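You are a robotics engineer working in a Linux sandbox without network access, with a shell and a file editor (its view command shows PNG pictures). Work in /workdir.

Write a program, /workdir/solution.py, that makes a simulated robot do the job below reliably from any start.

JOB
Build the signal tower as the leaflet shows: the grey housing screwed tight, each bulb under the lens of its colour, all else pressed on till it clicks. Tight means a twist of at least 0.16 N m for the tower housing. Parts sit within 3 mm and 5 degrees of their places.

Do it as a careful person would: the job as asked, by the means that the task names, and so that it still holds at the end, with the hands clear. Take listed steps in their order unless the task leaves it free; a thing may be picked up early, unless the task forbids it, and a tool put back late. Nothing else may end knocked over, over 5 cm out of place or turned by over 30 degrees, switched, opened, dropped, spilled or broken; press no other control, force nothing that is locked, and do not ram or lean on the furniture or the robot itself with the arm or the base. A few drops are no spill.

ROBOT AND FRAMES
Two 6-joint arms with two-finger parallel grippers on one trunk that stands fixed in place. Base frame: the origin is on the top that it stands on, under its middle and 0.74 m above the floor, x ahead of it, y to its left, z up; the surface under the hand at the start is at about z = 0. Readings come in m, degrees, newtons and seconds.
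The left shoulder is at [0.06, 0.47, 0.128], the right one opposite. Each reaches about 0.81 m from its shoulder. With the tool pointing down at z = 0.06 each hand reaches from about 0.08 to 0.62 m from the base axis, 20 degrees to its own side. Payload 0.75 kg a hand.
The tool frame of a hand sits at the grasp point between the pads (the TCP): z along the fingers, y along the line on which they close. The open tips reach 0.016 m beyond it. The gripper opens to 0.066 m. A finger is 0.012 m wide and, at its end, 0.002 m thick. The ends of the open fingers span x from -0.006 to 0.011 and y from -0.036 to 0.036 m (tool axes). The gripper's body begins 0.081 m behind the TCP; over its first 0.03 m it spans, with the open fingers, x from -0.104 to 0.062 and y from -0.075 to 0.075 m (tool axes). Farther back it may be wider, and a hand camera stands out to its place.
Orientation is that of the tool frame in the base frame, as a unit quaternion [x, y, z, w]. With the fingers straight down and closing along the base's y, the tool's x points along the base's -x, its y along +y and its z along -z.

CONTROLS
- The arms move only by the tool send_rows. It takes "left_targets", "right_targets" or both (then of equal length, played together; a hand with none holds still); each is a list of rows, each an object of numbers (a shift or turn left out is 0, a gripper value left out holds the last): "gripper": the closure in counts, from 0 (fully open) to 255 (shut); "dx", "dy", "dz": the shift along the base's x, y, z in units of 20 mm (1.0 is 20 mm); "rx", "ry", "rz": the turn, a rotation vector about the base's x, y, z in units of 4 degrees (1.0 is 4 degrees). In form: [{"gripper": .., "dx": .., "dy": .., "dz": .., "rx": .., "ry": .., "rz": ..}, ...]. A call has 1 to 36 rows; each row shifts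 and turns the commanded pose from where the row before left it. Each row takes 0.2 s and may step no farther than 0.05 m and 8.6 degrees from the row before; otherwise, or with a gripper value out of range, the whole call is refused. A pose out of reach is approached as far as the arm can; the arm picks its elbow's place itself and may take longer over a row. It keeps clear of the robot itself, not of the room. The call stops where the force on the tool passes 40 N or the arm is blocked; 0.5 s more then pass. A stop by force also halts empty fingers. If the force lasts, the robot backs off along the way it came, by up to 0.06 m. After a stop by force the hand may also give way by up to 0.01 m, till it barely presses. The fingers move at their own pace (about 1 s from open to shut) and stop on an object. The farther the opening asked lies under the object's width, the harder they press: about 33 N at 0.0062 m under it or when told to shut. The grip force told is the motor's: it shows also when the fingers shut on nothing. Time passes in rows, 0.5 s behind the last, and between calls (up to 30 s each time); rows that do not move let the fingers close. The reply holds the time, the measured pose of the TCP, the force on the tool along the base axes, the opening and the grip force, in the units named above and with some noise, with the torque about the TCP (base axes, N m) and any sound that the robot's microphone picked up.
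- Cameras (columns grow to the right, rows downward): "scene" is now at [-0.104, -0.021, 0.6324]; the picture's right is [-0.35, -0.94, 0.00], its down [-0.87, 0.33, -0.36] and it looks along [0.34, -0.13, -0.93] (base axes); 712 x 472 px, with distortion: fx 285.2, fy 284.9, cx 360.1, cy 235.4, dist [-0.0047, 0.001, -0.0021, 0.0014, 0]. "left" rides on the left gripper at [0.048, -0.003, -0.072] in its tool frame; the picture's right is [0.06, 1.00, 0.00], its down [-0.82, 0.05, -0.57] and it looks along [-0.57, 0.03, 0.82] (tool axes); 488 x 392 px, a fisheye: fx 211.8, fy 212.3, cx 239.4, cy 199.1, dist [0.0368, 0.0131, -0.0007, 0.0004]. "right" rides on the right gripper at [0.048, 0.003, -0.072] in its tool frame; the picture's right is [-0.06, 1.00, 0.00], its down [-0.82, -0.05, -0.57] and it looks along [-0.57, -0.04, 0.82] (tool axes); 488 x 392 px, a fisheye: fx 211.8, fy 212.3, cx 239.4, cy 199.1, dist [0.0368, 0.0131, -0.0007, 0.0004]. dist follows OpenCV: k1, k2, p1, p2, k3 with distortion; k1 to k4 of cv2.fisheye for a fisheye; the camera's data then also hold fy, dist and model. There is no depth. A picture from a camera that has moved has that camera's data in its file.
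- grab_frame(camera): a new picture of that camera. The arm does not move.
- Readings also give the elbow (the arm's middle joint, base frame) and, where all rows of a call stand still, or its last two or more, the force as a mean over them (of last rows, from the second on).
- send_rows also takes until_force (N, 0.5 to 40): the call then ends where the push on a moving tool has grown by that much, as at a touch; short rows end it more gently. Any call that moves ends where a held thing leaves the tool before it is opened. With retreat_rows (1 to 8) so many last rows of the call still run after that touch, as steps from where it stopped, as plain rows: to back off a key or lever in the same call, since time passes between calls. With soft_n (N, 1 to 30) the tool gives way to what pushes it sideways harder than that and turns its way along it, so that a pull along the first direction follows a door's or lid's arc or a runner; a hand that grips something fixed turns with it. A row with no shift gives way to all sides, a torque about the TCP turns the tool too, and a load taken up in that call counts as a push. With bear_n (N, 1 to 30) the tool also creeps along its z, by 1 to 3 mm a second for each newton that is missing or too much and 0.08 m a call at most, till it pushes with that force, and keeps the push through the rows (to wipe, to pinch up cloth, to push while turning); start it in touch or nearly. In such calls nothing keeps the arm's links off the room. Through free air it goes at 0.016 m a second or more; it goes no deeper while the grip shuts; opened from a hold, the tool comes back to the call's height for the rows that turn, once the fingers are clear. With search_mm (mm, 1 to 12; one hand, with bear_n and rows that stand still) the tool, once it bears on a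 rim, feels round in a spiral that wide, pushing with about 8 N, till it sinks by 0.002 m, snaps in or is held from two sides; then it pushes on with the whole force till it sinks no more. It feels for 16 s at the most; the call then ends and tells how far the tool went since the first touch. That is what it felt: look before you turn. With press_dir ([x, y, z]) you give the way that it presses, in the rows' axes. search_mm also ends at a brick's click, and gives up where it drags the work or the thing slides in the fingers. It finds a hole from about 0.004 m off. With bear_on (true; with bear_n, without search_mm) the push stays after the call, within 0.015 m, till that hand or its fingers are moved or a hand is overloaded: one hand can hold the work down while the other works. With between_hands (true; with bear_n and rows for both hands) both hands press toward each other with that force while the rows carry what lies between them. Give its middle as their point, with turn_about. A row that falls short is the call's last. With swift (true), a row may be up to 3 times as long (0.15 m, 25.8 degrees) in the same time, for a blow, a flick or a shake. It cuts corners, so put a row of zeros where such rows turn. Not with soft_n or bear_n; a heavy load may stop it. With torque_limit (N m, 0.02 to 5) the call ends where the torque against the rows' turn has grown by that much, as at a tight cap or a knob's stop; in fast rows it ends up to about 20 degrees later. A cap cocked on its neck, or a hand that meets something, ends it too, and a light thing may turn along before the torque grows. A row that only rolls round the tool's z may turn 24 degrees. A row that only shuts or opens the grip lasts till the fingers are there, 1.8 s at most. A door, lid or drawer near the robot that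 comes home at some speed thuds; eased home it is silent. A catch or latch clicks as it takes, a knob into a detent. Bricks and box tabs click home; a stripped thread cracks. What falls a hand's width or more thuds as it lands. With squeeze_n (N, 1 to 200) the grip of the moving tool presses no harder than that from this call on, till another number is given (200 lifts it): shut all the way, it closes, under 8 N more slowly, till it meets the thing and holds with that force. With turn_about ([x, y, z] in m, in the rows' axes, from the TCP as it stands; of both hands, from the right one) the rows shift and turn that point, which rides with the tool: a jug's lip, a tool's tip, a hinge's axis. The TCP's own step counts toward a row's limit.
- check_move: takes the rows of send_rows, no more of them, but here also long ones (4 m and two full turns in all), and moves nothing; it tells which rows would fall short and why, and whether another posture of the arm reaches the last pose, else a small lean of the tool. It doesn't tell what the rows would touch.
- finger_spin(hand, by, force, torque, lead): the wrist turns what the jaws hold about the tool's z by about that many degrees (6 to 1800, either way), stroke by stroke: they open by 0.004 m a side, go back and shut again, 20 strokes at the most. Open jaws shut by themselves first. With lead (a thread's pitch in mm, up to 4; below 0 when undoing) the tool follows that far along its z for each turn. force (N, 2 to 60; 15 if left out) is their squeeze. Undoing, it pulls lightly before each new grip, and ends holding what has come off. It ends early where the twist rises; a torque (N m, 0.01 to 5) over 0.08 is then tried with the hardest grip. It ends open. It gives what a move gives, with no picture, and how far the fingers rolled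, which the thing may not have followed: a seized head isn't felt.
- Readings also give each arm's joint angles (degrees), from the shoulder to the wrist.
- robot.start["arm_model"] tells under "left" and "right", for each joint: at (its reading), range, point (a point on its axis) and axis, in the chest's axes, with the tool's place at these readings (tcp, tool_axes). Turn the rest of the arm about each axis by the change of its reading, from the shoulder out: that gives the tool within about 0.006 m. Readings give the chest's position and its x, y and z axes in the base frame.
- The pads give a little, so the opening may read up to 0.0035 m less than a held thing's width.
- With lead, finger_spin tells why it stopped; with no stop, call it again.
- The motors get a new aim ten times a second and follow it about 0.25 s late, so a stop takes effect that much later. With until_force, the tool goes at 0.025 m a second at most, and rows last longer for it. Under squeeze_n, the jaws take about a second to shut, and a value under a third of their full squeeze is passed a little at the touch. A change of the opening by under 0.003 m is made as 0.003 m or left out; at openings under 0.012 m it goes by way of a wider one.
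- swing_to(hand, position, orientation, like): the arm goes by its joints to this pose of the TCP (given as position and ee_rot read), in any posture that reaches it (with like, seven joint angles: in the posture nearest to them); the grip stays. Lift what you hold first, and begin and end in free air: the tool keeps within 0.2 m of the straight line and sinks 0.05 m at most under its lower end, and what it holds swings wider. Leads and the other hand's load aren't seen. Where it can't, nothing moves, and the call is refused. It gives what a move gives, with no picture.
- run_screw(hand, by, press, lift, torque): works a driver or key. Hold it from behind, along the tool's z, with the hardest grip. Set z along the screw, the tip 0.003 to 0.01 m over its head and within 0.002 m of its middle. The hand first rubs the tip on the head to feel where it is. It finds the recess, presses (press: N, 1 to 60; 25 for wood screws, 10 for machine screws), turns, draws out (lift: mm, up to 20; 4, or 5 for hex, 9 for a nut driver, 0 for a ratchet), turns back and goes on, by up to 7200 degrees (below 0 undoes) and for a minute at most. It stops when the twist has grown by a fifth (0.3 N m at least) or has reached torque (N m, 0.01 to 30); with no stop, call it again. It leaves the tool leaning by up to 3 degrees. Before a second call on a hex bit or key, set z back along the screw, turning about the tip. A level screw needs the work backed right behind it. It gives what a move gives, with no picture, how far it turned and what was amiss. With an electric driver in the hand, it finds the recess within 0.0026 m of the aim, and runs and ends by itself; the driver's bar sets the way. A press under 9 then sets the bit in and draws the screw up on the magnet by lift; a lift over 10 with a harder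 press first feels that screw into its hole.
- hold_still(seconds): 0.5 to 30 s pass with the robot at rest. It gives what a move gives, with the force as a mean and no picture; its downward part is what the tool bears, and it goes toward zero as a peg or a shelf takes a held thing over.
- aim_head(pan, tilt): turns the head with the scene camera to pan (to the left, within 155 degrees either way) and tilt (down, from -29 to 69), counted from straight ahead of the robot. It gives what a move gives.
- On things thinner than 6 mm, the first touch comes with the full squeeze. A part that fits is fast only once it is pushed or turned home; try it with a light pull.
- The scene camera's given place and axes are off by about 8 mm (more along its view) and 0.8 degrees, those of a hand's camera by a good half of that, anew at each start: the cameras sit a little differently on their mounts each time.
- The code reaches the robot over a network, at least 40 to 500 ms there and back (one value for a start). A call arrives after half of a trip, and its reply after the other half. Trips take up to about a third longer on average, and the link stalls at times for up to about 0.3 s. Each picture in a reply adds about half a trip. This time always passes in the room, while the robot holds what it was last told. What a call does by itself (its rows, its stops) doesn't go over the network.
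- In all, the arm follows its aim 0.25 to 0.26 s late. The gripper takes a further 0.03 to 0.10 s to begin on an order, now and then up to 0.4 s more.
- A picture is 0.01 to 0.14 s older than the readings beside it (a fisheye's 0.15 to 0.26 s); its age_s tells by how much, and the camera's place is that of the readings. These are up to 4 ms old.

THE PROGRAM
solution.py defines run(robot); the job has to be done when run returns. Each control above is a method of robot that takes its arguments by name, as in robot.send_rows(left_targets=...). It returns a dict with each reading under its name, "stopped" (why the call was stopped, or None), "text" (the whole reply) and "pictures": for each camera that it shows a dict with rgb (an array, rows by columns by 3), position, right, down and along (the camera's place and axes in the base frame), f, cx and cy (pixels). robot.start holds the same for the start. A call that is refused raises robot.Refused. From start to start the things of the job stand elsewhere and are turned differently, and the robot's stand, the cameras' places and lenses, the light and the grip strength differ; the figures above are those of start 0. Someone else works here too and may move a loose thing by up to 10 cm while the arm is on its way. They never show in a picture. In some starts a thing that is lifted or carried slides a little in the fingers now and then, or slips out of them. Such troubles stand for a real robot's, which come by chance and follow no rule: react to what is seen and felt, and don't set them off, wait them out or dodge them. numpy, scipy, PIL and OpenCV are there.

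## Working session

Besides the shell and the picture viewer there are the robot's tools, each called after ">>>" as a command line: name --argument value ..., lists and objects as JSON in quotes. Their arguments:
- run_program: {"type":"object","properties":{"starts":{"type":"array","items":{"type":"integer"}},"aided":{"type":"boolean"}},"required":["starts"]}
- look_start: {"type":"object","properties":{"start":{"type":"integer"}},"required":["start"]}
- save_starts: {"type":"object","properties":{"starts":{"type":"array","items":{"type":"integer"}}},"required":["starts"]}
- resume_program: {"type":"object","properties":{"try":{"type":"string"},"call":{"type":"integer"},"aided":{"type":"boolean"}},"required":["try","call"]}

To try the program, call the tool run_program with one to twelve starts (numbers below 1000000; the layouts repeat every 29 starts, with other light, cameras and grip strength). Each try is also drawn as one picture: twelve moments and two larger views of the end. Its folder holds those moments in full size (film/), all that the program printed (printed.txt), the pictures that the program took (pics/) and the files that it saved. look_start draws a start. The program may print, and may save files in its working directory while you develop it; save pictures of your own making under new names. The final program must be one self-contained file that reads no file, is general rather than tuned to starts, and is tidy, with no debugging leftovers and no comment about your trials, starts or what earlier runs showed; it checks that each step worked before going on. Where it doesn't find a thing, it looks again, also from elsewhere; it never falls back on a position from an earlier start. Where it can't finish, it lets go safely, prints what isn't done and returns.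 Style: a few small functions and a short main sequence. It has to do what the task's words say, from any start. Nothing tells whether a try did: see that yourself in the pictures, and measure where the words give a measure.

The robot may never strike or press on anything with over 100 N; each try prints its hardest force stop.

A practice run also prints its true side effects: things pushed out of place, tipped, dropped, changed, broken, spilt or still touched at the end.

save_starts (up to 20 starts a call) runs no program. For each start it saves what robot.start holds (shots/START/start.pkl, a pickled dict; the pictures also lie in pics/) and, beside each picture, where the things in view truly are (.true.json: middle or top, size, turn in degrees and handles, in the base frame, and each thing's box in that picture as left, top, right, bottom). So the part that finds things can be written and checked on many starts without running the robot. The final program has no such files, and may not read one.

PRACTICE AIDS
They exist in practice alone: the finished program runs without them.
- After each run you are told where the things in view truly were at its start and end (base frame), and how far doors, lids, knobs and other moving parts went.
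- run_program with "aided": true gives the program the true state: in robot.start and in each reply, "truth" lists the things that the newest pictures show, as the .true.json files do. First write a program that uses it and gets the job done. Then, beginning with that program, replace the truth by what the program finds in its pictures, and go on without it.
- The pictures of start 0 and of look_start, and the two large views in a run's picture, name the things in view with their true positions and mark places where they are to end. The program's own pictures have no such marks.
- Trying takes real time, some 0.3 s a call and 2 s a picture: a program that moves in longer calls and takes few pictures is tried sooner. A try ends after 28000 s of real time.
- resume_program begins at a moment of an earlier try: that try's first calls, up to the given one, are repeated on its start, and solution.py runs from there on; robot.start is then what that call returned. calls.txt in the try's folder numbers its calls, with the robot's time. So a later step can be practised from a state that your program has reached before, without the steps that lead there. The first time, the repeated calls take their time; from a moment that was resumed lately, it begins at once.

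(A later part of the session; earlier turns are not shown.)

```bash
cd /workdir; cat src/c_kinematics.py src/d_map.py src/e_survey.py
```

```text
# ---------------------------------------------------------------- the arms' build

SHOULDERS = {"left": np.array([0.06, 0.47, 0.128]), "right": np.array([0.06, -0.47, 0.128])}
JOINT_AXES = np.eye(3)[[2, 1, 1, 0, 1, 0]]
LINKS = np.array([[0, 0, 0], [60, 0, 300], [200, 0, 0], [100, 0, 0], [105, 0, 0], [95, 0, 0]]) * MM
TOOL_AXES = np.array([[0, 0, 1.0], [0, 1, 0], [-1, 0, 0]])
JOINT_LIMITS = np.array([[-120, -70, 24, -135, 18, -167], [120, 66, 150, 135, 119, 167]]) * DEG
OPEN = 0.066
GRIP = np.array([3, 0, 11]) * MM

# Balls (x, y, z, radius; tool axes) that fill one finger, with y from its pad, and half the hand.
FINGER_BALLS = np.array([[3, 1, 11, 4], [2, 3, 0, 7], [0, 7, -14, 11], [0, 11, -31, 15],
                         [0, 16, -52, 21], [18, 20, -70, 17], [-18, 20, -70, 17]]) * MM
HAND_BALLS = np.array([[0, 52, -92, 23], [0, 20, -100, 30], [48, 0, -78, 16], [40, 0, -100, 22],
                       [-50, 0, -105, 22], [-83, 6, -103, 22], [0, 12, -135, 33],
                       [0, 0, -170, 36], [0, 0, -205, 42]]) * MM


def turns(vectors):
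    flat = Rotation.from_rotvec(np.reshape(vectors, (-1, 3))).as_matrix()
    return flat.reshape(np.shape(vectors) + (3,))


def chain(hand, angles):
    """The tool's pose and each joint's axis and place, for one set of angles or for many."""
    steps = turns((angles - [0, 0, np.pi / 2, 0, 0, 0])[..., None] * JOINT_AXES)
    R, p = np.eye(3), SHOULDERS[hand] + 0 * angles[..., :3]
    axes, places = [], []
    for joint in range(6):
        R = R @ steps[..., joint, :, :]
        axes.append(R @ JOINT_AXES[joint])
        places.append(p)
        p = p + R @ LINKS[joint]
    return Pose(p, R @ TOOL_AXES), np.stack(axes, -2), np.stack(places, -2)


def angles_for(hand, tool):
    """The joint angles for one tool pose or for many; out of reach, the arm is stretched."""
    x, y, z = np.moveaxis(tool.p - 0.2 * tool.R[..., 2] - SHOULDERS[hand], -1, 0)
    upper, fore, crank = np.hypot(0.06, 0.3), 0.3, np.arctan2(0.06, 0.3)
    bend = np.arccos(np.clip((x * x + y * y + z * z - upper ** 2 - fore ** 2) / (2 * upper * fore), -1, 1))
    waist = np.arctan2(y, x)
    lean = np.arctan2(np.hypot(x, y), z) - np.arctan2(fore * np.sin(bend), upper + fore * np.cos(bend))
    forearm = turns(waist[..., None] * UP) @ turns((lean + bend - np.pi / 2)[..., None] * [0, 1, 0])
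    M = np.swapaxes(forearm, -1, -2) @ tool.R @ TOOL_AXES.T
    return np.stack([waist, lean - crank, bend + crank, np.arctan2(M[..., 1, 0], -M[..., 2, 0]),
                     np.arccos(np.clip(M[..., 0, 0], -1, 1)),
                     np.arctan2(M[..., 0, 1], M[..., 0, 2])], -1)


def jacobian(hand, angles, pivot):
    """The shift of pivot and the turn that each joint makes."""
    _, axes, places = chain(hand, angles)
    return np.c_[np.cross(axes, pivot - places), axes].T


def joint_room(angles):
    return np.minimum(angles - JOINT_LIMITS[0], JOINT_LIMITS[1] - angles).min(-1)


def joint_lag(hand, angles):
    """How far each joint rests short of its aim for its weight, and by friction either way."""
    reach = apart(chain(hand, angles)[2][4], SHOULDERS[hand])
    return (np.array([0, 0.1 - 3.0 * reach, -0.35, 0, 0, 0]) * DEG,
            np.array([0.2, 0.3 + 2.05 * reach, 0.43, 0.25, 0.35, 0.3]) * DEG)


def tool_reading(reply, hand):
    return Pose(reply[hand + "_position"], Rotation.from_quat(reply[hand + "_ee_rot"]).as_matrix())


def arm_balls(hand, angles, opening=OPEN, load=()):
    """Centres (postures by balls by 3) and radii of balls that fill the arm and its load."""
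    half = np.vstack([FINGER_BALLS + [0, opening / 2, 0, 0], HAND_BALLS])
    balls = np.vstack([half, half[half[:, 1] > 0] * [1, -1, 1, 1], *load])
    tool, _, places = chain(hand, np.atleast_2d(angles))
    centres = tool.p[:, None] + balls[:, :3] @ np.swapaxes(tool.R, -1, -2)
    forearm = places[:, [2]] + np.linspace(0, 0.8, 5)[:, None] * (places[:, [4]] - places[:, [2]])
    return np.concatenate([centres, forearm], 1), np.r_[balls[:, 3], np.full(5, 0.048)]


def gap_to(posts, centres, radii):
    """The least gap between balls and posts (x, y, radius, low, high), for each posture."""
    x, y, z = np.moveaxis(centres[..., None].astype(np.float32), -2, 0)
    px, py, radius, low, high = posts.T.astype(np.float32)
    side = np.sqrt((x - px) ** 2 + (y - py) ** 2) - radius
    above = np.maximum(z - high, low - z)
    gap = np.sqrt(np.maximum(side, 0) ** 2 + np.maximum(above, 0) ** 2)
    return (gap.min(-1) - radii).min(-1)


# ---------------------------------------------------------------- where everything is

def twists(pivot, R):
    """Turns a shift and a turn about pivot, given in the axes R, into those about the origin."""
    return np.block([[R, np.cross(pivot, R.T).T], [np.zeros((3, 3)), R]])


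def flat_spread(shift, rotation=0.0):
    return [shift, shift, 0, 0, 0, rotation]


def bloom_of(view, name):
    """By how many pixels blur, shade and rounded rims may widen or narrow all edges of a part."""
    return 0.7 if not view.fisheye else 0.5 if name == "cover" else 0.25


class Map:
    """One Kalman filter for the joints' errors, the cameras' mounts and the parts' poses.

    Each has a slot of six numbers. A held part's pose is kept in the frame of its tool."""

    JOINT_SPREAD = np.array([1.2, 1.2, 1.2, 3, 3, 3]) * DEG
    DRIFT_SPREAD = np.array([0.02, 0.025, 0.025, 0.04, 0.04, 0.04]) * DEG

    def __init__(self, start):
        kinds = ("", " foot", " joints", " drift", " flange")
        names = [*SHAPES, "scene", *(hand + kind for hand in SHOULDERS for kind in kinds)]
        self.slots = {name: slice(6 * k, 6 * k + 6) for k, name in enumerate(names)}
        self.state, self.cover = np.zeros(6 * len(names)), np.zeros((6 * len(names),) * 2)
        self.rest, self.holder, self.angles, self.looked_at = {}, {}, {}, {}
        self.reset("scene", [0.008, 0.008, 0.012] + [DEG] * 3, Pose())
        for hand in SHOULDERS:
            tool = tool_reading(start, hand)
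            self.angles[hand] = self.looked_at[hand] = angles_for(hand, tool)
            self.reset(hand, [0.005] * 3 + [0.005] * 3, tool.inv @ camera_pose(start["pictures"][hand]))
            self.reset(hand + " foot", [0.003] * 3 + [0.005, 0.005, 0], Pose(SHOULDERS[hand]))
            self.reset(hand + " flange", [0.0012] * 3 + [0] * 3, Pose())
            self.reset(hand + " joints", self.JOINT_SPREAD)
            self.reset(hand + " drift", self.DRIFT_SPREAD)

    def reset(self, name, spread, pose=None):
        slot = self.slots[name]
        self.state[slot] = self.cover[slot] = self.cover[:, slot] = 0
        self.rest[name] = pose
        self.loosen(name, spread)

    def loosen(self, name, spread, pivot=None):
        """Allows for shifts, and for turns about the thing's origin or about pivot."""
        moves = np.diag(spread)
        if pivot is not None:
            moves = twists(pivot - self.local(name).p, np.eye(3)) @ moves
        self.cover[self.slots[name], self.slots[name]] += moves @ moves.T

    def put(self, name, pose, spread, holder=None):
        self.reset(name, spread, pose)
        self.holder[name] = holder

    def put_on_base(self, name, height, spread):
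        """The part shares the base's place, and what is unsure about it."""
        self.put(name, Pose([*self.pose("base").p[:2], height]), np.zeros(6))
        own, base = (np.arange(2) + self.slots[n].start for n in (name, "base"))
        self.cover[own] = self.cover[base]
        self.cover[:, own] = self.cover[:, base]
        self.loosen(name, spread)

    def forget(self, name):
        self.holder.pop(name, None)

    def local(self, name):
        return self.rest[name].moved(*self.state[self.slots[name]].reshape(2, 3))

    def joint_error(self, hand):
        return self.state[self.slots[hand + " joints"]] + self.state[self.slots[hand + " drift"]]

    def foot(self, hand):
        return self.local(hand + " foot") @ Pose(-SHOULDERS[hand])

    def tool(self, hand):
        wrist = chain(hand, self.angles[hand] + self.joint_error(hand))[0]
        return self.foot(hand) @ wrist @ self.local(hand + " flange")

    def reading_for(self, hand, tool):
        """The joints' readings at which the tool truly has this pose."""
        wrist = self.foot(hand).inv @ tool @ self.local(hand + " flange").inv
        return angles_for(hand, wrist) - self.joint_error(hand)

    def pose(self, name):
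        return self.tool(self.holder[name]) @ self.local(name) if self.holder[name] else self.local(name)

    def parts(self, *but):
        return [(name, self.pose(name)) for name in self.holder if name not in but]

    def view(self, camera, picture, opening=OPEN):
        if camera == "scene":
            self.head = camera_pose(picture)
            view = View(camera, picture, self.camera_pose(camera))
            for hand, angles in self.angles.items():
                centres, radii = arm_balls(hand, angles)
                view.hide_balls(centres[0], radii)
            return view
        self.let_drift(camera)
        view = View(camera, picture, self.camera_pose(camera))
        view.hide_fingers(self.tool(camera), opening)
        return view

    def carrier(self, camera):
        return self.head if camera == "scene" else self.tool(camera)

    def camera_pose(self, camera):
        return self.carrier(camera) @ self.local(camera)

    def let_drift(self, hand):
        """What a picture told about the joints holds the less, the farther they have moved."""
        kept = np.exp(-0.05 - np.linalg.norm(self.angles[hand] - self.looked_at[hand]))
        slot = self.slots[hand + " drift"]
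        self.state[slot] *= kept
        self.cover[slot] *= kept
        self.cover[:, slot] *= kept
        self.loosen(hand + " drift", self.DRIFT_SPREAD * np.sqrt(1 - kept ** 2))
        self.looked_at[hand] = self.angles[hand]

    def slopes(self, camera, view, name, edges):
        """Pixels that the edges of a part, or of the fingers, move for each number of the state."""
        moves = sensitivity(view, edges)
        slopes = np.zeros((len(moves), len(self.state)))
        axes = self.carrier(camera).R
        slopes[:, self.slots[camera]] = -moves @ twists(view.pose.p, axes)
        rides = name == "fingers" or self.holder[name]
        if name != "fingers":
            slopes[:, self.slots[name]] = moves @ twists(self.pose(name).p, axes if rides else np.eye(3))
        if camera != "scene" and not rides:
            slopes[:, self.slots[camera + " foot"]] = -moves @ twists(SHOULDERS[camera], np.eye(3))
            slopes[:, self.slots[camera + " flange"]] = -moves @ twists(self.tool(camera).p, axes)
            by_joint = jacobian(camera, self.angles[camera] + self.joint_error(camera), np.zeros(3))
            for kind in (" joints", " drift"):
                slopes[:, self.slots[camera + kind]] = -moves @ by_joint
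        return slopes

    def correct(self, state, cover, slopes, offsets, weights):
        """Joins an earlier state with offsets measured from the present one."""
        weighted = slopes.T * weights
        self.cover = np.linalg.solve(np.eye(len(state)) + cover @ weighted @ slopes, cover)
        self.cover = (self.cover + self.cover.T) / 2
        self.state = state + self.cover @ weighted @ (offsets + slopes @ (self.state - state))

    def lock_on(self, camera, view, name):
        """Looks for a part as far as it may be off, and moves the state to what is found."""
        pose, others = self.pose(name), self.parts(name)
        middle = np.tile(middle_of(name, pose), (2, 1))
        pixels = view.project(middle)
        slopes = self.slopes(camera, view, name, Edges(middle, pixels, np.eye(2)))
        span = min(60, 3 * np.sqrt(np.diag(slopes @ self.cover @ slopes.T).max()) + 2)
        score, pose = search(view, name, pose, span, others, (0.93, 1, 1.07) if span > 15 else (1,))
        if span > 8 and score > 0.3:
            score, pose = search(view, name, pose, 4, others, (0.96, 1, 1.04))
        if score < 0.5:
            return False
        offsets = view.project(middle_of(name, pose)) - pixels[0]
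        self.correct(self.state, self.cover, slopes, offsets, np.full(2, 0.5))
        view.pose = self.camera_pose(camera)
        return True

    def edges_of(self, camera, view, name):
        if name == "fingers":
            return finger_outline(view, self.tool(camera), OPEN)
        if self.holder[name]:
            return outline(view, name, self.pose(name), spacing=3, held=True)[0]
        return outline(view, name, self.pose(name), self.parts(name), 4 if view.fisheye else 2)[0]

    def fit(self, camera, view, names, state, cover):
        """Fits the edges of the named things; gives how well each then matches."""
        trust = 25 if view.fisheye else 8
        for reach in (4, 3, 2, 2):
            slopes, offsets, weights, scores = [], [], [], {}
            for name in names:
                edges = self.edges_of(camera, view, name)
                if len(edges.points) < 5:
                    scores[name] = 0
                    continue
                offset, clear = measure(view, edges, reach)
                weight = trust * clear / (1 + (3 * offset / reach) ** 2) / max(15, len(offset))
                rows = np.c_[self.slopes(camera, view, name, edges), offset]
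                if name != "fingers":
                    share = 1 - (1 + bloom_of(view, name) ** 2 * weight.sum()) ** -0.5
                    rows -= share * weight @ rows / (weight.sum() + 1e-9)
                slopes.append(rows[:, :-1])
                offsets.append(rows[:, -1])
                weights.append(weight)
                scores[name] = match(view, edges, edges.pixels[:, None])[0]
            if slopes:
                self.correct(state, cover, np.vstack(slopes), np.hstack(offsets), np.hstack(weights))
                view.pose = self.camera_pose(camera)
        return scores

    def observe(self, camera, view, fingers=False):
        """Learns from a picture; gives the names of the things that it shows where expected."""
        def rank(name):
            return "lens" not in name, np.linalg.norm(self.pose(name).p - view.pose.p)

        state, cover = self.state.copy(), self.cover.copy()
        names = [name for name in sorted(self.holder, key=rank)
                 if self.holder[name] in (None, camera) and (camera == "scene" or rank(name)[1] < 0.42)]
        names = [name for name in names if self.holder[name] or self.lock_on(camera, view, name)]
        names += ["fingers"] * fingers
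        while names:
            scores = self.fit(camera, view, names, state, cover)
            if min(scores.values()) >= 0.5:
                return scores
            names.remove(min(scores, key=scores.get))
        self.state, self.cover = state, cover
        view.pose = self.camera_pose(camera)
        return {}

    def follow_slip(self, view, name):
        """Looks whether a held part has slid or swung between the pads, and goes along with it.

        Of poses that match alike, the one with the least change wins; a slide is mostly downward."""
        tool, held = self.tool(self.holder[name]), self.local(name)
        sight, up = unit((GRIP - tool.inv @ view.pose.p) * [1, 0, 1]), unit(tool.R[2] * [1, 0, 1])
        shifts = grid(np.arange(-40, 41) / 2, np.arange(-14, 15) * 1.5) @ [np.cross(sight, [0, 1, 0]), sight] * MM
        shifts = shifts[(abs(shifts @ up + 0.005) < 0.015) & (abs(np.cross(shifts, up)[:, 1]) < 0.008)]
        unlikely = 0.9 * np.sqrt(abs(shifts @ up)) + 25 * abs(np.cross(shifts, up)[:, 1])
        best = -np.inf, 0, held
        for swing in np.arange(-24, 24.1, 3) * DEG:
            trial = Pose(GRIP, turn([0, swing, 0])) @ held.moved(-GRIP)
            edges = outline(view, name, tool @ trial, held=True)[0]
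            if len(edges.points) > 10:
                pixels = view.project(edges.points[:, None] + shifts @ tool.R.T)
                scores = np.max([match(view, edges, pixels + wider * edges.normals[:, None], 1.2)
                                 for wider in np.array([-1.5, 0, 1.5]) * bloom_of(view, name)], 0)
                scores -= unlikely + 0.25 * np.sqrt(abs(swing)) + 0.16 * abs(swing)
                k = scores.argmax()
                slip = np.hypot(np.linalg.norm(shifts[k]), 0.02 * swing)
                best = max(best, (scores[k], slip, trial.moved(shifts[k])), key=lambda found: found[0])
        _, slip, pose = best
        self.rest[name], self.state[self.slots[name]] = pose, 0
        self.loosen(name, np.array([1, 0, 1, 0, 25, 0]) * (0.3 * MM + 0.6 * min(slip, 0.004)), GRIP)

    def find_mount(self, hand, picture):
        """Finds where the camera really sits, from the open fingers in its picture."""
        state, cover = self.state.copy(), self.cover.copy()
        view, tool = View(hand, picture, self.camera_pose(hand)), self.tool(hand)
        edges = finger_outline(view, tool, OPEN)
        shifts = grid(*[np.arange(-16, 16.1, 1.6) * MM] * 3)
        scores = match(view, edges, view.project(edges.points[:, None] - shifts @ tool.R.T), 2.5)
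        self.state[self.slots[hand]][:3] += shifts[scores.argmax()]
        view.pose = self.camera_pose(hand)
        return self.fit(hand, view, ["fingers"], state, cover)["fingers"]


# ---------------------------------------------------------------- finding things

Leaflet = namedtuple("Leaflet", "middle along back half_width")
KEY_COLOURS = {"base": ("black", "grey"), "housing": ("black", "grey"), "buzzer": ("black", "grey"),
               "cover": ("white", "ivory"), "yellow bulb": ("yellow", "brass", "wood")}


def largest_patch(mask, closing):
    mask = cv2.morphologyEx(mask, cv2.MORPH_CLOSE, np.ones((closing, closing), np.uint8))
    count, labels, stats, _ = cv2.connectedComponentsWithStats(mask)
    return labels == 1 + stats[1:, cv2.CC_STAT_AREA].argmax() if count > 1 else mask > 0


def find_leaflet(view):
    """The line on which the leaflet's lower edge stands, or None."""
    rows, columns = np.indices(view.hidden.shape)
    coarse = view.on_plane(np.c_[columns[::4, ::4].ravel(), rows[::4, ::4].ravel()], 0)
    ahead = ((coarse[:, 0] > 0.25) & (abs(coarse[:, 1]) < 0.8)).reshape(rows[::4, ::4].shape)
    patch = largest_patch(view.mask_of("white", "ivory") * ahead[rows // 4, columns // 4], 3)
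    if patch.sum() < 1500:
        return None
    used = np.flatnonzero(patch.any(0))
    foot = view.on_plane(np.c_[used, (rows * patch).max(0)[used]], 0)[:, :2]
    best = np.zeros(1, bool), None
    for angle in np.arange(-40, 40.1) * DEG:
        back = np.array([np.cos(angle), np.sin(angle)])
        near = abs((foot @ back)[:, None] - foot @ back) < 0.005
        best = max(best, (near[near.sum(1).argmax()], back), key=lambda b: b[0].sum())
    foot, back = foot[best[0]], best[1]
    along = np.array([-back[1], back[0]])
    ends = (foot @ along).min(), (foot @ along).max()
    middle = back * np.median(foot @ back) + along * np.mean(ends)
    return Leaflet(middle, along, back, 0.21 + max(0, 0.42 - np.ptp(ends)) / 2)


def leaflet_posts(leaflet):
    sideways = np.linspace(-1, 1, 13) * (leaflet.half_width - 0.02)
    return [[*(leaflet.middle + leaflet.along * s + leaflet.back * (0.035 + 0.5 * z)), 0.04, 0, z + 0.055]
            for s in sideways for z in np.arange(5) * 0.055]


def find_block(view):
    """Posts that fill the wooden block, and whether it shows in full."""
    mask = cv2.morphologyEx(view.mask_of("wood"), cv2.MORPH_OPEN, np.ones((3, 3), np.uint8))
    if len(rows):
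        spots = view.on_plane(np.c_[columns, rows], 0.016)
        mask[rows, columns] = (spots[:, 0] < 0.6) & (abs(spots[:, 1]) < 0.6)
    rows, columns = np.nonzero(largest_patch(mask, 5))
    if len(rows) < 150:
        return [], False
    spots = view.on_plane(np.c_[columns, rows], 0.016)[:, :2]
    spreads, axes = np.linalg.eigh(np.cov(spots.T))
    places = spots.mean(0) + grid([-0.01, 0.01], np.linspace(-0.06, 0.06, 11)) @ axes.T
    return [[*place, 0.0115, 0, 0.017] for place in places], spreads[1] > 0.039 ** 2


def robot_posts():
    """The mast, which leans back, and the arms' feet."""
    posts = [[0, 0, 0.048, 0, 0.06], [0, 0, 0.032, 0, 0.104]]
    posts += [[-0.3 * (z - 0.07), 0, 0.012 + 0.05 * z, z, z + 0.03] for z in np.arange(0.1, 0.65, 0.03)]
    for x, y, _ in SHOULDERS.values():
        posts += [[x, y, 0.108, 0, 0.02], [x, y, 0.085, 0, 0.17], [x - 0.13, y, 0.07, 0, 0.08]]
    return posts


def rest_poses(name, spot, fallen):
    """How a part may rest over a spot on the table."""
    if name == "base":
        return [standing(spot).moved(0, UP * a) for a in np.arange(0, 120, 20) * DEG]
    sides = [lying(name, spot, a) for a in np.arange(0, 360, 24) * DEG]
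    if is_bulb(name):
        return sides
    return [standing(spot)] + ([turned_over(name, standing(spot))] + sides) * bool(fallen)


def likely_pixels(view, name, tile):
    """A grid over the patches that have the part's colour and about its size."""
    def opened(mask, width):
        size = max(1, int(width * view.focal[0] / view.pose.p[2]))
        return cv2.morphologyEx(mask, cv2.MORPH_OPEN, np.ones((size, size), np.uint8))
    mask = view.mask_of(*KEY_COLOURS.get(name, name.split()[:1]))
    least, most = (0.004, 0.016) if name == "base" or is_bulb(name) else (0.008, 0.075)
    mask = cv2.dilate(opened(mask - opened(mask, most + 0.01 * is_bulb(name)), least), np.ones((tile, tile)))
    pixels = grid(np.arange(0, mask.shape[1], tile), np.arange(0, mask.shape[0], tile))
    return pixels[mask[pixels[:, 1], pixels[:, 0]] > 0]


def oddness(name, pose, lost_at):
    """What speaks against a find: fallen over, far from where it was lost, or sought there in vain."""
    gaps = [middle_of(name, pose) - middle_of(name, lost) for lost in lost_at]
    in_vain = sum(np.linalg.norm(gap) < 0.012 and pose.axis @ lost.axis > 0.7 for gap, lost in zip(gaps, lost_at))
    far = min((np.hypot(*gap[:2]) for gap in gaps), default=0) > 0.13
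    return 0.08 * (pose.axis[2] < 0.7 and not is_bulb(name)) + 0.05 * far + 0.08 * min(in_vain, 3)


def hunt(view, name, others, leaflet, lost_at=(), around=None):
    """The best score and pose of a part on the table, anywhere in the view or around a place."""
    def is_free(places, margin):
        free = (places[:, 0] > -0.2) & (places[:, 0] < 0.68) & (abs(places[:, 1]) < 0.7)
        free &= apart(places.T, view.pose.p) < (0.3 if view.fisheye else 1)
        if around is not None:
            free &= apart(places.T, around) < 0.14
        if leaflet:
            offset = places[:, :2] - leaflet.middle
            free &= (offset @ leaflet.back < 0) | (abs(offset @ leaflet.along) > leaflet.half_width + 0.15)
        for other, where in others:
            free &= apart(places.T, middle_of(other, where)) > radius_of(other) + margin
        for x, y, radius, low, _ in robot_posts():
            free &= (apart(places.T, (x, y)) > radius) | (low > 0)
        return free

    tile = 10 if is_bulb(name) else 20
    pixels = likely_pixels(view, name, tile)
    if not len(pixels):
        return 0, None
    spots = view.on_plane(pixels, 0.008 if name == "base" else min(height_of(name) / 2, radius_of(name)))
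    trials = [search(view, name, pose, tile / 2 + 1 + 4 * (name == "base"))
              for spot in spots[is_free(spots, 0)] for pose in rest_poses(name, spot, len(lost_at))]
    best = 0, None
    for _, pose in sorted(trials, key=lambda trial: oddness(name, trial[1], lost_at) - trial[0])[:12]:
        score, pose = search(view, name, on_table(view, name, pose), 2, others)
        pose = on_table(view, name, pose)
        if score > best[0] and is_free(middle_of(name, pose)[None], radius_of(name) / 2)[0]:
            score *= min(1, colour_match(view, outline(view, name, pose, others)[0]) / 0.7)
            best = max(best, (score - oddness(name, pose, lost_at), pose), key=lambda trial: trial[0])
    return best


def on_table(view, name, pose):
    """Slides a part along the line of sight till it rests on the table."""
    middle = middle_of(name, pose)
    height = height_of(name) / 2 if abs(pose.axis[2]) > 0.7 else radius_of(name)
    return pose.moved(view.on_plane(view.project(middle), height)[0] - middle)
```

```bash
cd /workdir; cat src/f_plan.py src/g_arm.py
```

```text
# ---------------------------------------------------------------- planning

FINGER_TIP = np.array([[8, 0, 16.2], [-1.5, 0, 15.5]]) * MM
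GRIP_HEIGHTS = {"housing": 0.028, "lens": 0.025, "buzzer": 0.015, "cover": 0.0095, "bulb": 0.019}
SLANTS = np.array([0, 15, -15, 30, -30, 45, -45, 52, -52, 58, -58, 70, -70, 90, -90, 110, -110,
                   128, -128, 180])
AZIMUTHS = turns(np.arange(0, 360, 15)[:, None] * DEG * UP)
HOVER, RUN_IN = 0.075, 0.025

Option = namedtuple("Option", "cost tool opening")
Plan = namedtuple("Plan", "cost hand slant take opening leave stage")


def kind_of(name):
    return name.split()[-1]


def opening_for(name):
    return 0.03 if is_bulb(name) else OPEN


def grip_pose(name, slant):
    """A part in the tool frame, its axis slanted from the fingers by so many degrees."""
    R = turn([0, np.pi - slant * DEG, 0])
    middle = GRIP * [0.2, 1, 1] if name == "housing" and slant == 0 else GRIP
    return Pose(middle - R[:, 2] * GRIP_HEIGHTS[kind_of(name)], R)


def off_table(tool, opening):
    """Raises a tool pose till the fingertips clear the table."""
    lowest = (tool @ FINGER_TIP)[:, 2].min() - abs(tool.R[2, 1]) * opening / 2
    return tool.moved(UP * max(0, 0.0015 - lowest))


def part_post(name, pose):
    middle, upright = middle_of(name, pose), abs(pose.axis[2]) > 0.9
    radius = radius_of(name) if upright else np.hypot(radius_of(name), height_of(name) / 2)
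    if name == "base":
        return [*middle[:2], 0.03, 0, height_of(name)]
    return [*middle[:2], radius, 0, middle[2] + (height_of(name) / 2 if upright else radius_of(name))]


def lift_over_seat(name):
    """How far over its seat a part is clear of the tower, and of a bulb on it."""
    return 0.052 if kind_of(name) == "lens" else 0.03


def look_shift(name, R, slant):
    """From the seat to where the camera sees the tower past the part in the hand."""
    back = -unit(R[..., 0] * [1, 1, 0]) * np.clip(0.055 + 0.0009 * np.asarray(slant), 0.01, 0.055)[..., None]
    return back + UP * lift_over_seat(name)


def clearance(hand, angles, posts, opening, load=()):
    centres, radii = arm_balls(hand, angles, opening, load)
    low, high = centres.min((0, 1)) - 0.1, centres.max((0, 1)) + 0.1
    near = (posts[:, :2] + posts[:, 2:3] > low[:2]).all(1) & (posts[:, :2] - posts[:, 2:3] < high[:2]).all(1)
    over_table = (centres[..., 2] - radii)[:, radii > 0.012].min(1)
    return np.minimum(gap_to(posts[near], centres, radii), over_table + 0.01)


def awkwardness(hand, tools, shifts, posts, opening):
    """A cost for each tool pose with its shifted stations; infinite where one is out of bounds."""
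    angles = np.array([angles_for(hand, Pose(tools.p + shift, tools.R)) for shift in shifts])
    room = joint_room(angles).min(0)
    usable = (room > 0) & (np.ptp(angles, axis=0).max(-1) < 70 * DEG)
    gap = np.zeros(len(room))
    if usable.any():
        gaps = clearance(hand, angles[:, usable].reshape(-1, 6), posts, opening)
        gap[usable] = gaps.reshape(len(shifts), -1).min(0)
    cost = 3 * np.maximum(1 - gap / 0.03, 0) ** 2 + 4 * np.maximum(1 - gap / 0.006, 0) ** 2
    cost += np.clip(1 - room / (15 * DEG), 0, 1) ** 2 + 0.1 * abs(angles[0][:, [3, 5]]).sum(-1)
    return np.where(usable & (gap > -0.002), cost, np.inf), angles[0]


def options(hand, name, pose, posts, on_tower=False, near=None, opening=None):
    """For each slant, the best tool pose in which this hand holds the part at pose."""
    opening = opening or opening_for(name)
    grips = [grip_pose(name, slant).inv for slant in SLANTS]
    R = np.concatenate([pose.R @ AZIMUTHS @ grip.R for grip in grips])
    p = np.concatenate([pose.p + pose.R @ AZIMUTHS @ grip.p for grip in grips])
    fit = (R[:, 2, 2] < -0.5) & (abs(R[:, 2, 1]) < 0.3)
    tools, slants = Pose(p[fit], R[fit]), np.repeat(SLANTS, len(AZIMUTHS))[fit]
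    if not fit.any():
        return {}
    shifts = [0, UP * HOVER]
    if on_tower:
        aside = look_shift(name, tools.R, slants)
        shifts = [0, UP * lift_over_seat(name), aside, aside + UP * RUN_IN]
    cost, angles = awkwardness(hand, tools, shifts, posts, opening)
    cost += 0.6 * (1 - tools.R[:, 2, 2] ** 2) + 20 * tools.R[:, 2, 1] ** 2
    if on_tower:
        cost += np.maximum(1 - angles[:, 2] / (70 * DEG), 0) * 2
    if near is not None:
        cost += 0.1 * abs(angles - near).max(-1)
    order = [k for k in np.argsort(-cost) if np.isfinite(cost[k])]
    return {slants[k]: Option(cost[k], Pose(tools.p[k], tools.R[k]), opening) for k in order}


def grasps(hand, name, pose, posts, near, failed):
    """The options for picking a part up; in a tight spot the jaws open less and grip it higher."""
    found = options(hand, name, pose, posts, near=near)
    higher = pose.moved(pose.axis * height_of(name) / 9)
    for slant, tight in options(hand, name, higher, posts, near=near, opening=opening_for(name) - 0.007).items():
        if slant not in found or tight.cost + 1.2 < found[slant].cost:
            found[slant] = tight._replace(cost=tight.cost + 1.2)
    return {slant: option._replace(cost=option.cost + failed.count((hand, slant)))
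            for slant, option in found.items()}


def screw_sector(hand, tool, posts):
    """The widest range of the last joint in which the hand turns freely at this pose."""
    angles = np.tile(angles_for(hand, tool), (67, 1))
    angles[:, 5] = np.linspace(-165, 165, 67) * DEG
    free = (clearance(hand, angles, posts, OPEN) > 0.006) & (joint_room(angles) > 0)
    edges = np.flatnonzero(np.diff(np.r_[0, free, 0])).reshape(-1, 2)
    first, last = max(edges, key=np.ptp, default=(0, 1))
    return angles[first], angles[last - 1]


def screw_options(hand, seat, posts):
    """The housing is held straight, in the middle of the longest stroke."""
    first, last = screw_sector(hand, seat @ grip_pose("housing", 0).inv, posts)
    tool, stroke = chain(hand, (first + last) / 2)[0], last[5] - first[5]
    shifts = [0, UP * lift_over_seat("housing")]
    cost = awkwardness(hand, Pose([tool.p], [tool.R]), shifts, posts, OPEN)[0][0]
    if stroke < 40 * DEG or not np.isfinite(cost):
        return {}
    return {0: Option(min(cost, 1) + 2 * max(0, np.pi / stroke - 1), tool, OPEN)}


def best_pair(takes, leaves, stage=None):
    """The cheapest hand and slant that serve at both ends; each is a dict of options by hand."""
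    plans = [Plan(take.cost + leave.cost, hand, slant, take.tool, take.opening, leave.tool, stage)
             for hand in takes for slant, take in takes[hand].items() if (leave := leaves[hand].get(slant))]
    return min(plans, key=lambda plan: plan.cost, default=Plan(np.inf, *[None] * 6))


def free_spots(posts):
    """Spots well apart from each other and from all things, where a part may be put down."""
    spots = grid(np.arange(0.14, 0.43, 0.02), np.arange(-0.34, 0.35, 0.02), [0.01])
    gaps = gap_to(posts, spots[:, None], 0)
    merit = np.minimum(gaps, 0.11) - 0.1 * abs(spots[:, 1])
    chosen = []
    for k in np.argsort(-merit):
        if gaps[k] > 0.042 and all(apart(spots[k], spot) > 0.05 for spot in chosen):
            chosen.append(spots[k])
    return chosen


def stages_at(name, pose, spot):
    """How a part may be put down on its way; one that has fallen over may have to lie once more."""
    sides = [lying(name, spot, heading) for heading in np.arange(0, 360, 30) * DEG]
    return [standing(spot)] * (not is_bulb(name)) + sides * bool(is_bulb(name) or pose.axis[2] < 0.7)


def cost_onward(stage, takes, seats):
    """The cost from a stage to the seat, or a guess at it where yet another stage is needed."""
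    from_top = [take.cost for hand in takes for slant, take in takes[hand].items() if abs(slant) < 60]
    return min(best_pair(takes, seats).cost, 16 - 6 * stage.axis[2] + min(from_top, default=np.inf))


def plan_move(name, pose, seat, posts, off_tower, angles, failed=()):
    """How to bring a part to its seat: at once, or by way of a better pose on the table."""
    takes = {hand: grasps(hand, name, pose, posts[hand], angles[hand], failed) for hand in posts}
    seats = {hand: screw_options(hand, seat, off_tower[hand]) if name == "housing"
             else options(hand, name, seat, off_tower[hand], True) for hand in posts}
    best = best_pair(takes, seats)
    for count, spot in enumerate(free_spots(posts["left"])):
        for stage in stages_at(name, pose, spot):
            if best.cost < 3.2 + 0.01 * count ** 2:
                return best
            there = {hand: options(hand, name, stage, posts[hand]) for hand in posts}
            first = best_pair(takes, there, stage)
            cost = first.cost + cost_onward(stage, there, seats) + 1.5
            best = min(best, first._replace(cost=cost), key=lambda plan: plan.cost)
    return best


def between(corners, step):
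    legs = [np.linspace(a, b, int(abs(b - a).max() / step) + 2) for a, b in zip(corners, corners[1:])]
    return np.vstack(legs)


def route(hand, start, goal, posts, opening, load):
    """Corners of a clear way through the joints' space, or None."""
    def clear(corners):
        path = between(corners, 4 * DEG)
        from_ends = abs(path[:, None] - [start, goal]).max(-1)
        needed = np.minimum(0.026, (at_ends - 0.004 + 0.03 * from_ends).min(-1))
        return (clearance(hand, path, posts, opening, load) > needed).all()

    at_ends = clearance(hand, np.array([start, goal]), posts, opening, load)
    if clear([start, goal]):
        return [start, goal]
    random, ways = np.random.default_rng(0), []
    for size in np.linspace(0.3, 1.8, 500):
        shares = np.sort(random.uniform(-0.2, 1.2, (2, 1)), axis=0).clip(0, 1)
        detour = (random.normal(size=(2, 6)) * [8, 6, 12, 10, 12, 10] - [0, 16, 0, 0, 0, 0]) * DEG * size
        vias = np.clip(start + shares * (goal - start) + detour, *JOINT_LIMITS)
        if clear([vias[0], vias[0]]) and clear([vias[1], vias[1]]) and clear([start, *vias, goal]):
            ways.append([start, *vias, goal])
            if len(ways) == 3:
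                break
    return min(ways, key=lambda way: len(between(way, DEG)), default=None)


def viewpoints(hand, target, posts, count):
    """Tool poses, unlike each other, from which the hand's camera sees target."""
    R = np.concatenate([AZIMUTHS @ turn([0, np.pi + lean * DEG, 0]) for lean in (-35, -15, 5, 25)])
    tools = Pose(target - R @ [0.02, 0, 0.16], R)
    cost, angles = awkwardness(hand, tools, [0, UP * -0.03], posts, OPEN)
    chosen = []
    while len(chosen) < count and cost.min() < 5:
        best = cost.argmin()
        chosen.append(Pose(tools.p[best], R[best]))
        cost += 2 * np.exp(-np.linalg.norm(angles - angles[best], axis=1) ** 2)
    return chosen


# ---------------------------------------------------------------- moving an arm

ROW_KEYS = ("dx", "dy", "dz", "rx", "ry", "rz")
ROW_UNITS = np.array([0.02] * 3 + [4 * DEG] * 3)
STIFFNESS = np.array([140, 265, 240, 55, 80, 15])
SCATTER = np.array([0.08, 0.16, 0.27, 0.24, 0.18, 0.3]) * DEG
SHOULDER = np.eye(6)[1]

# How unsure are each joint's sag and friction, and the command that a stop leaves behind.
LAG_SPREAD = np.repeat([0.25 * DEG, 0.2 * DEG, 0], 6)
STOP_SPREAD = np.r_[np.zeros(12), [0.004] * 3, [1.2 * DEG] * 3]


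def rows_for(step, most=8.4 * DEG):
    count = int(max(np.linalg.norm(step[:3]) / 0.048, np.linalg.norm(step[3:]) / most)) + 1
    return [dict(zip(ROW_KEYS, (step / count / ROW_UNITS).tolist())) for _ in range(count)]


def paced(hand, path, stride):
    """Joint angles along a fine path, a row apart, closer together at both ends."""
    tools = chain(hand, path)[0]
    turned = Rotation.from_matrix(tools.R[1:] @ np.swapaxes(tools.R[:-1], 1, 2)).magnitude()
    rows = np.maximum(np.linalg.norm(np.diff(tools.p, axis=0), axis=1) / stride, turned / (7.8 * DEG))
    rows = np.r_[0, np.cumsum(rows + 1e-9)]
    marks = [rows[-1]]
    if rows[-1] > 1.2:
        marks = [*np.linspace(0.5, rows[-1] - 0.6, int(rows[-1] - 1.1) + 2), rows[-1] - 0.15, rows[-1]]
    elif rows[-1] > 0.15:
        marks = [0.75 * rows[-1], rows[-1]]
    return np.array([np.interp(marks, rows, joint) for joint in path.T]).T


class Arm:
    """Drives one arm to true poses, making up for the map's joint errors, its sag and friction."""

    def __init__(self, robot, world, hand):
        self.robot, self.world, self.hand, self.reply = robot, world, hand, robot.start
        self.trim, self.doubt = np.zeros((2, 6)), np.diag(LAG_SPREAD ** 2)
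        self.heard = []
        self.resync()

    def reading(self, name):
        return np.array(self.reply[f"{self.hand}_{name}"])

    @property
    def tool(self):
        return self.world.tool(self.hand)

    @property
    def angles(self):
        return angles_for(self.hand, self.tool)

    @property
    def aims(self):
        return angles_for(self.hand, self.command) + self.angles - self.world.angles[self.hand]

    @property
    def opening(self):
        return float(self.reading("gripper_width"))

    @property
    def popped(self):
        """Whether the last sound was that of a catch letting go."""
        return self.heard[-1:] == ["pop"]

    def holds(self, name):
        return abs(self.opening - 2 * radius_of(name)) < 0.005

    def resync(self):
        angles = self.world.angles[self.hand]
        self.command = chain(self.hand, angles + joint_lag(self.hand, angles)[0])[0]
        self.doubt += np.diag(STOP_SPREAD ** 2)
        self.bearing = 0

    def send(self, rows, **options):
        """Plays rows; gives why they were stopped, if they were."""
        for first in range(0, len(rows), 36):
            self.reply = self.robot.send_rows(**{self.hand + "_targets": rows[first:first + 36]}, **options)
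            self.world.angles[self.hand] = angles_for(self.hand, tool_reading(self.reply, self.hand))
            self.heard += re.findall("snap|pop", "".join(re.findall("heard.*", self.reply["text"])))
            if self.reply["stopped"]:
                self.resync()
                return self.reply["stopped"]
        return None

    def rows_to(self, aims):
        """Rows that carry the command through the given joint aims."""
        rows = []
        for aim in aims:
            pose = chain(self.hand, self.world.reading_for(self.hand, chain(self.hand, aim)[0]))[0]
            rows += rows_for(self.command.step_to(pose))
            self.command = pose
        return rows

    def aim(self, angles, way=0):
        """The aim that brings the joints to these angles, each moving that way (-1 to 1)."""
        sag, friction = joint_lag(self.hand, angles) + self.trim
        return angles + sag + way * friction

    def learn_lag(self, travel, way, short):
        """A Kalman filter puts what a move fell short down to sag, friction and a lost command."""
        kept = np.exp(-0.02 - np.linalg.norm(travel))
        fading = np.where(LAG_SPREAD > 0, kept, 1)
        self.doubt = np.outer(fading, fading) * self.doubt + np.diag((1 - fading ** 2) * LAG_SPREAD ** 2)
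        moved = abs(way) == 1
        slopes = np.c_[np.eye(6), np.diag(way), np.linalg.inv(jacobian(self.hand, self.angles, self.tool.p))][moved]
        noise = np.eye(moved.sum()) * ((0.05 + 0.2 * (1 - kept)) * DEG) ** 2
        gain = self.doubt @ slopes.T @ np.linalg.inv(slopes @ self.doubt @ slopes.T + noise)
        change = (gain @ short[moved]).reshape(3, 6)
        self.doubt -= gain @ slopes @ self.doubt
        self.trim = np.clip(self.trim + change[:2], -0.8 * DEG, 0.8 * DEG)
        self.command = self.command.moved(*-change[2].reshape(2, 3))

    def line_to(self, tool):
        poses = [self.tool.toward(tool, share) for share in np.linspace(0, 1, 12)]
        return angles_for(self.hand, Pose([pose.p for pose in poses], [pose.R for pose in poses]))

    def aims_along(self, paths, stride):
        steps = np.vstack([self.angles, *(paced(self.hand, path, stride) for path in paths)])
        ways = np.clip(np.diff(steps, axis=0) / (0.01 * DEG), -1, 1)
        return [self.aim(angles, way) for angles, way in zip(steps[1:], ways)], ways[-1]

    def follow(self, paths, opening=None, stride=0.034):
        """Moves along paths in free air and leaves the joints at ease."""
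        start, goal = self.angles, paths[-1][-1]
        aims, way = self.aims_along(paths, stride)
        rows = self.rows_to([*aims, aims[-1], self.aim(goal)])
        if opening is not None:
            rows[0]["gripper"] = 255 * (1 - opening / OPEN)
        stopped, self.bearing = self.send(rows), 0
        short = goal - self.angles
        if stopped or abs(short).max() > 6 * DEG:
            raise Trouble(stopped or f"the {self.hand} arm fell short")
        if abs(self.reading("wrist_force")[2]) < 7:
            self.learn_lag(goal - start, way, short)

    def move(self, tool, opening=None):
        self.follow([self.line_to(tool)], opening, 0.02)

    def settle(self, tool, within):
        for _ in range(4):
            miss = self.tool.step_to(tool)
            if np.linalg.norm(miss[:3]) < within and np.linalg.norm(miss[3:]) < 1.2 * DEG:
                return
            self.move(tool)

    def rise(self, height, opening=None):
        self.move(self.tool.moved(UP * height), opening)

    def grip(self, opening, squeeze=200):
        self.send([{"gripper": 255 * (1 - opening / OPEN)}], squeeze_n=squeeze)

    def roll(self, angle, first_rows=(), **options):
        """Turns the hand about its own axis."""
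        step = np.r_[0, 0, 0, self.command.axis * angle]
        self.command = self.command.moved(0, step[3:])
        return self.send([*first_rows, *rows_for(step, 23 * DEG)], **options)

    def roll_limit(self, end):
        """How near to a roll of the last joint the hand gets before it meets the robot itself."""
        step = (end - self.angles[5]) / 30
        rows = rows_for(np.r_[0, 0, 0, self.command.axis * step], np.pi) * 30
        short = re.search(r"short: row (\d+)", self.robot.check_move(**{self.hand + "_targets": rows})["text"])
        return end - step * (30 - int(short[1])) - np.sign(step) * 8 * DEG if short else end

    def levers(self, angles):
        """How far each joint lowers the grip."""
        return -jacobian(self.hand, angles, chain(self.hand, angles)[0] @ GRIP)[2]

    def swung_up(self, tool, height):
        """The pose from which the shoulder alone lowers the hand to tool."""
        angles = angles_for(self.hand, tool)
        return chain(self.hand, angles - SHOULDER * height / self.levers(angles)[1])[0]

    def nudge(self, point, target):
        """Turns a joint or two so that the shoulder will lower point onto target, if that helps.

        Every joint that turns ends a little off, so the fewer turn the better."""
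        moves = jacobian(self.hand, self.angles, point)[:3]
        lowered = np.eye(3) - np.outer(moves[:, 1], UP) / moves[2, 1]
        miss, moves = lowered @ (target - point), lowered @ moves
        best = miss @ miss, np.zeros(6)
        for joints in itertools.combinations_with_replacement((0, 2, 3, 4), 2):
            used = moves * np.isin(range(6), joints)
            change = np.linalg.solve(used.T @ used + 0.03 ** 2 * np.eye(6), used.T @ miss)
            left = miss @ (miss - used @ change) + 0.5 * np.sum((used * SCATTER) ** 2)
            best = min(best, (left, change), key=lambda trial: trial[0])
        way, goal = np.sign(best[1]), self.angles + best[1]
        if way.any():
            pulse, ease = (np.where(way, self.aim(goal, push), self.aims) for push in (way, 0))
            self.send(self.rows_to([pulse, pulse, ease]))
            self.learn_lag(best[1], way, goal - self.angles)
        return way.any()

    def press(self, force, depth=0.0):
        """The shoulder lowers the hand by depth and bears down; the other joints only brace."""
        levers = self.levers(self.angles)
        goal = self.aims + (force - self.bearing) * levers / STIFFNESS
        goal[1] = (self.aim(self.angles, np.sign(force + depth)) + force * levers / STIFFNESS)[1] + depth / levers[1]
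        self.bearing = force
        return self.send(self.rows_to(np.linspace(self.aims, goal, 5 if depth else 3)[1:]))
```

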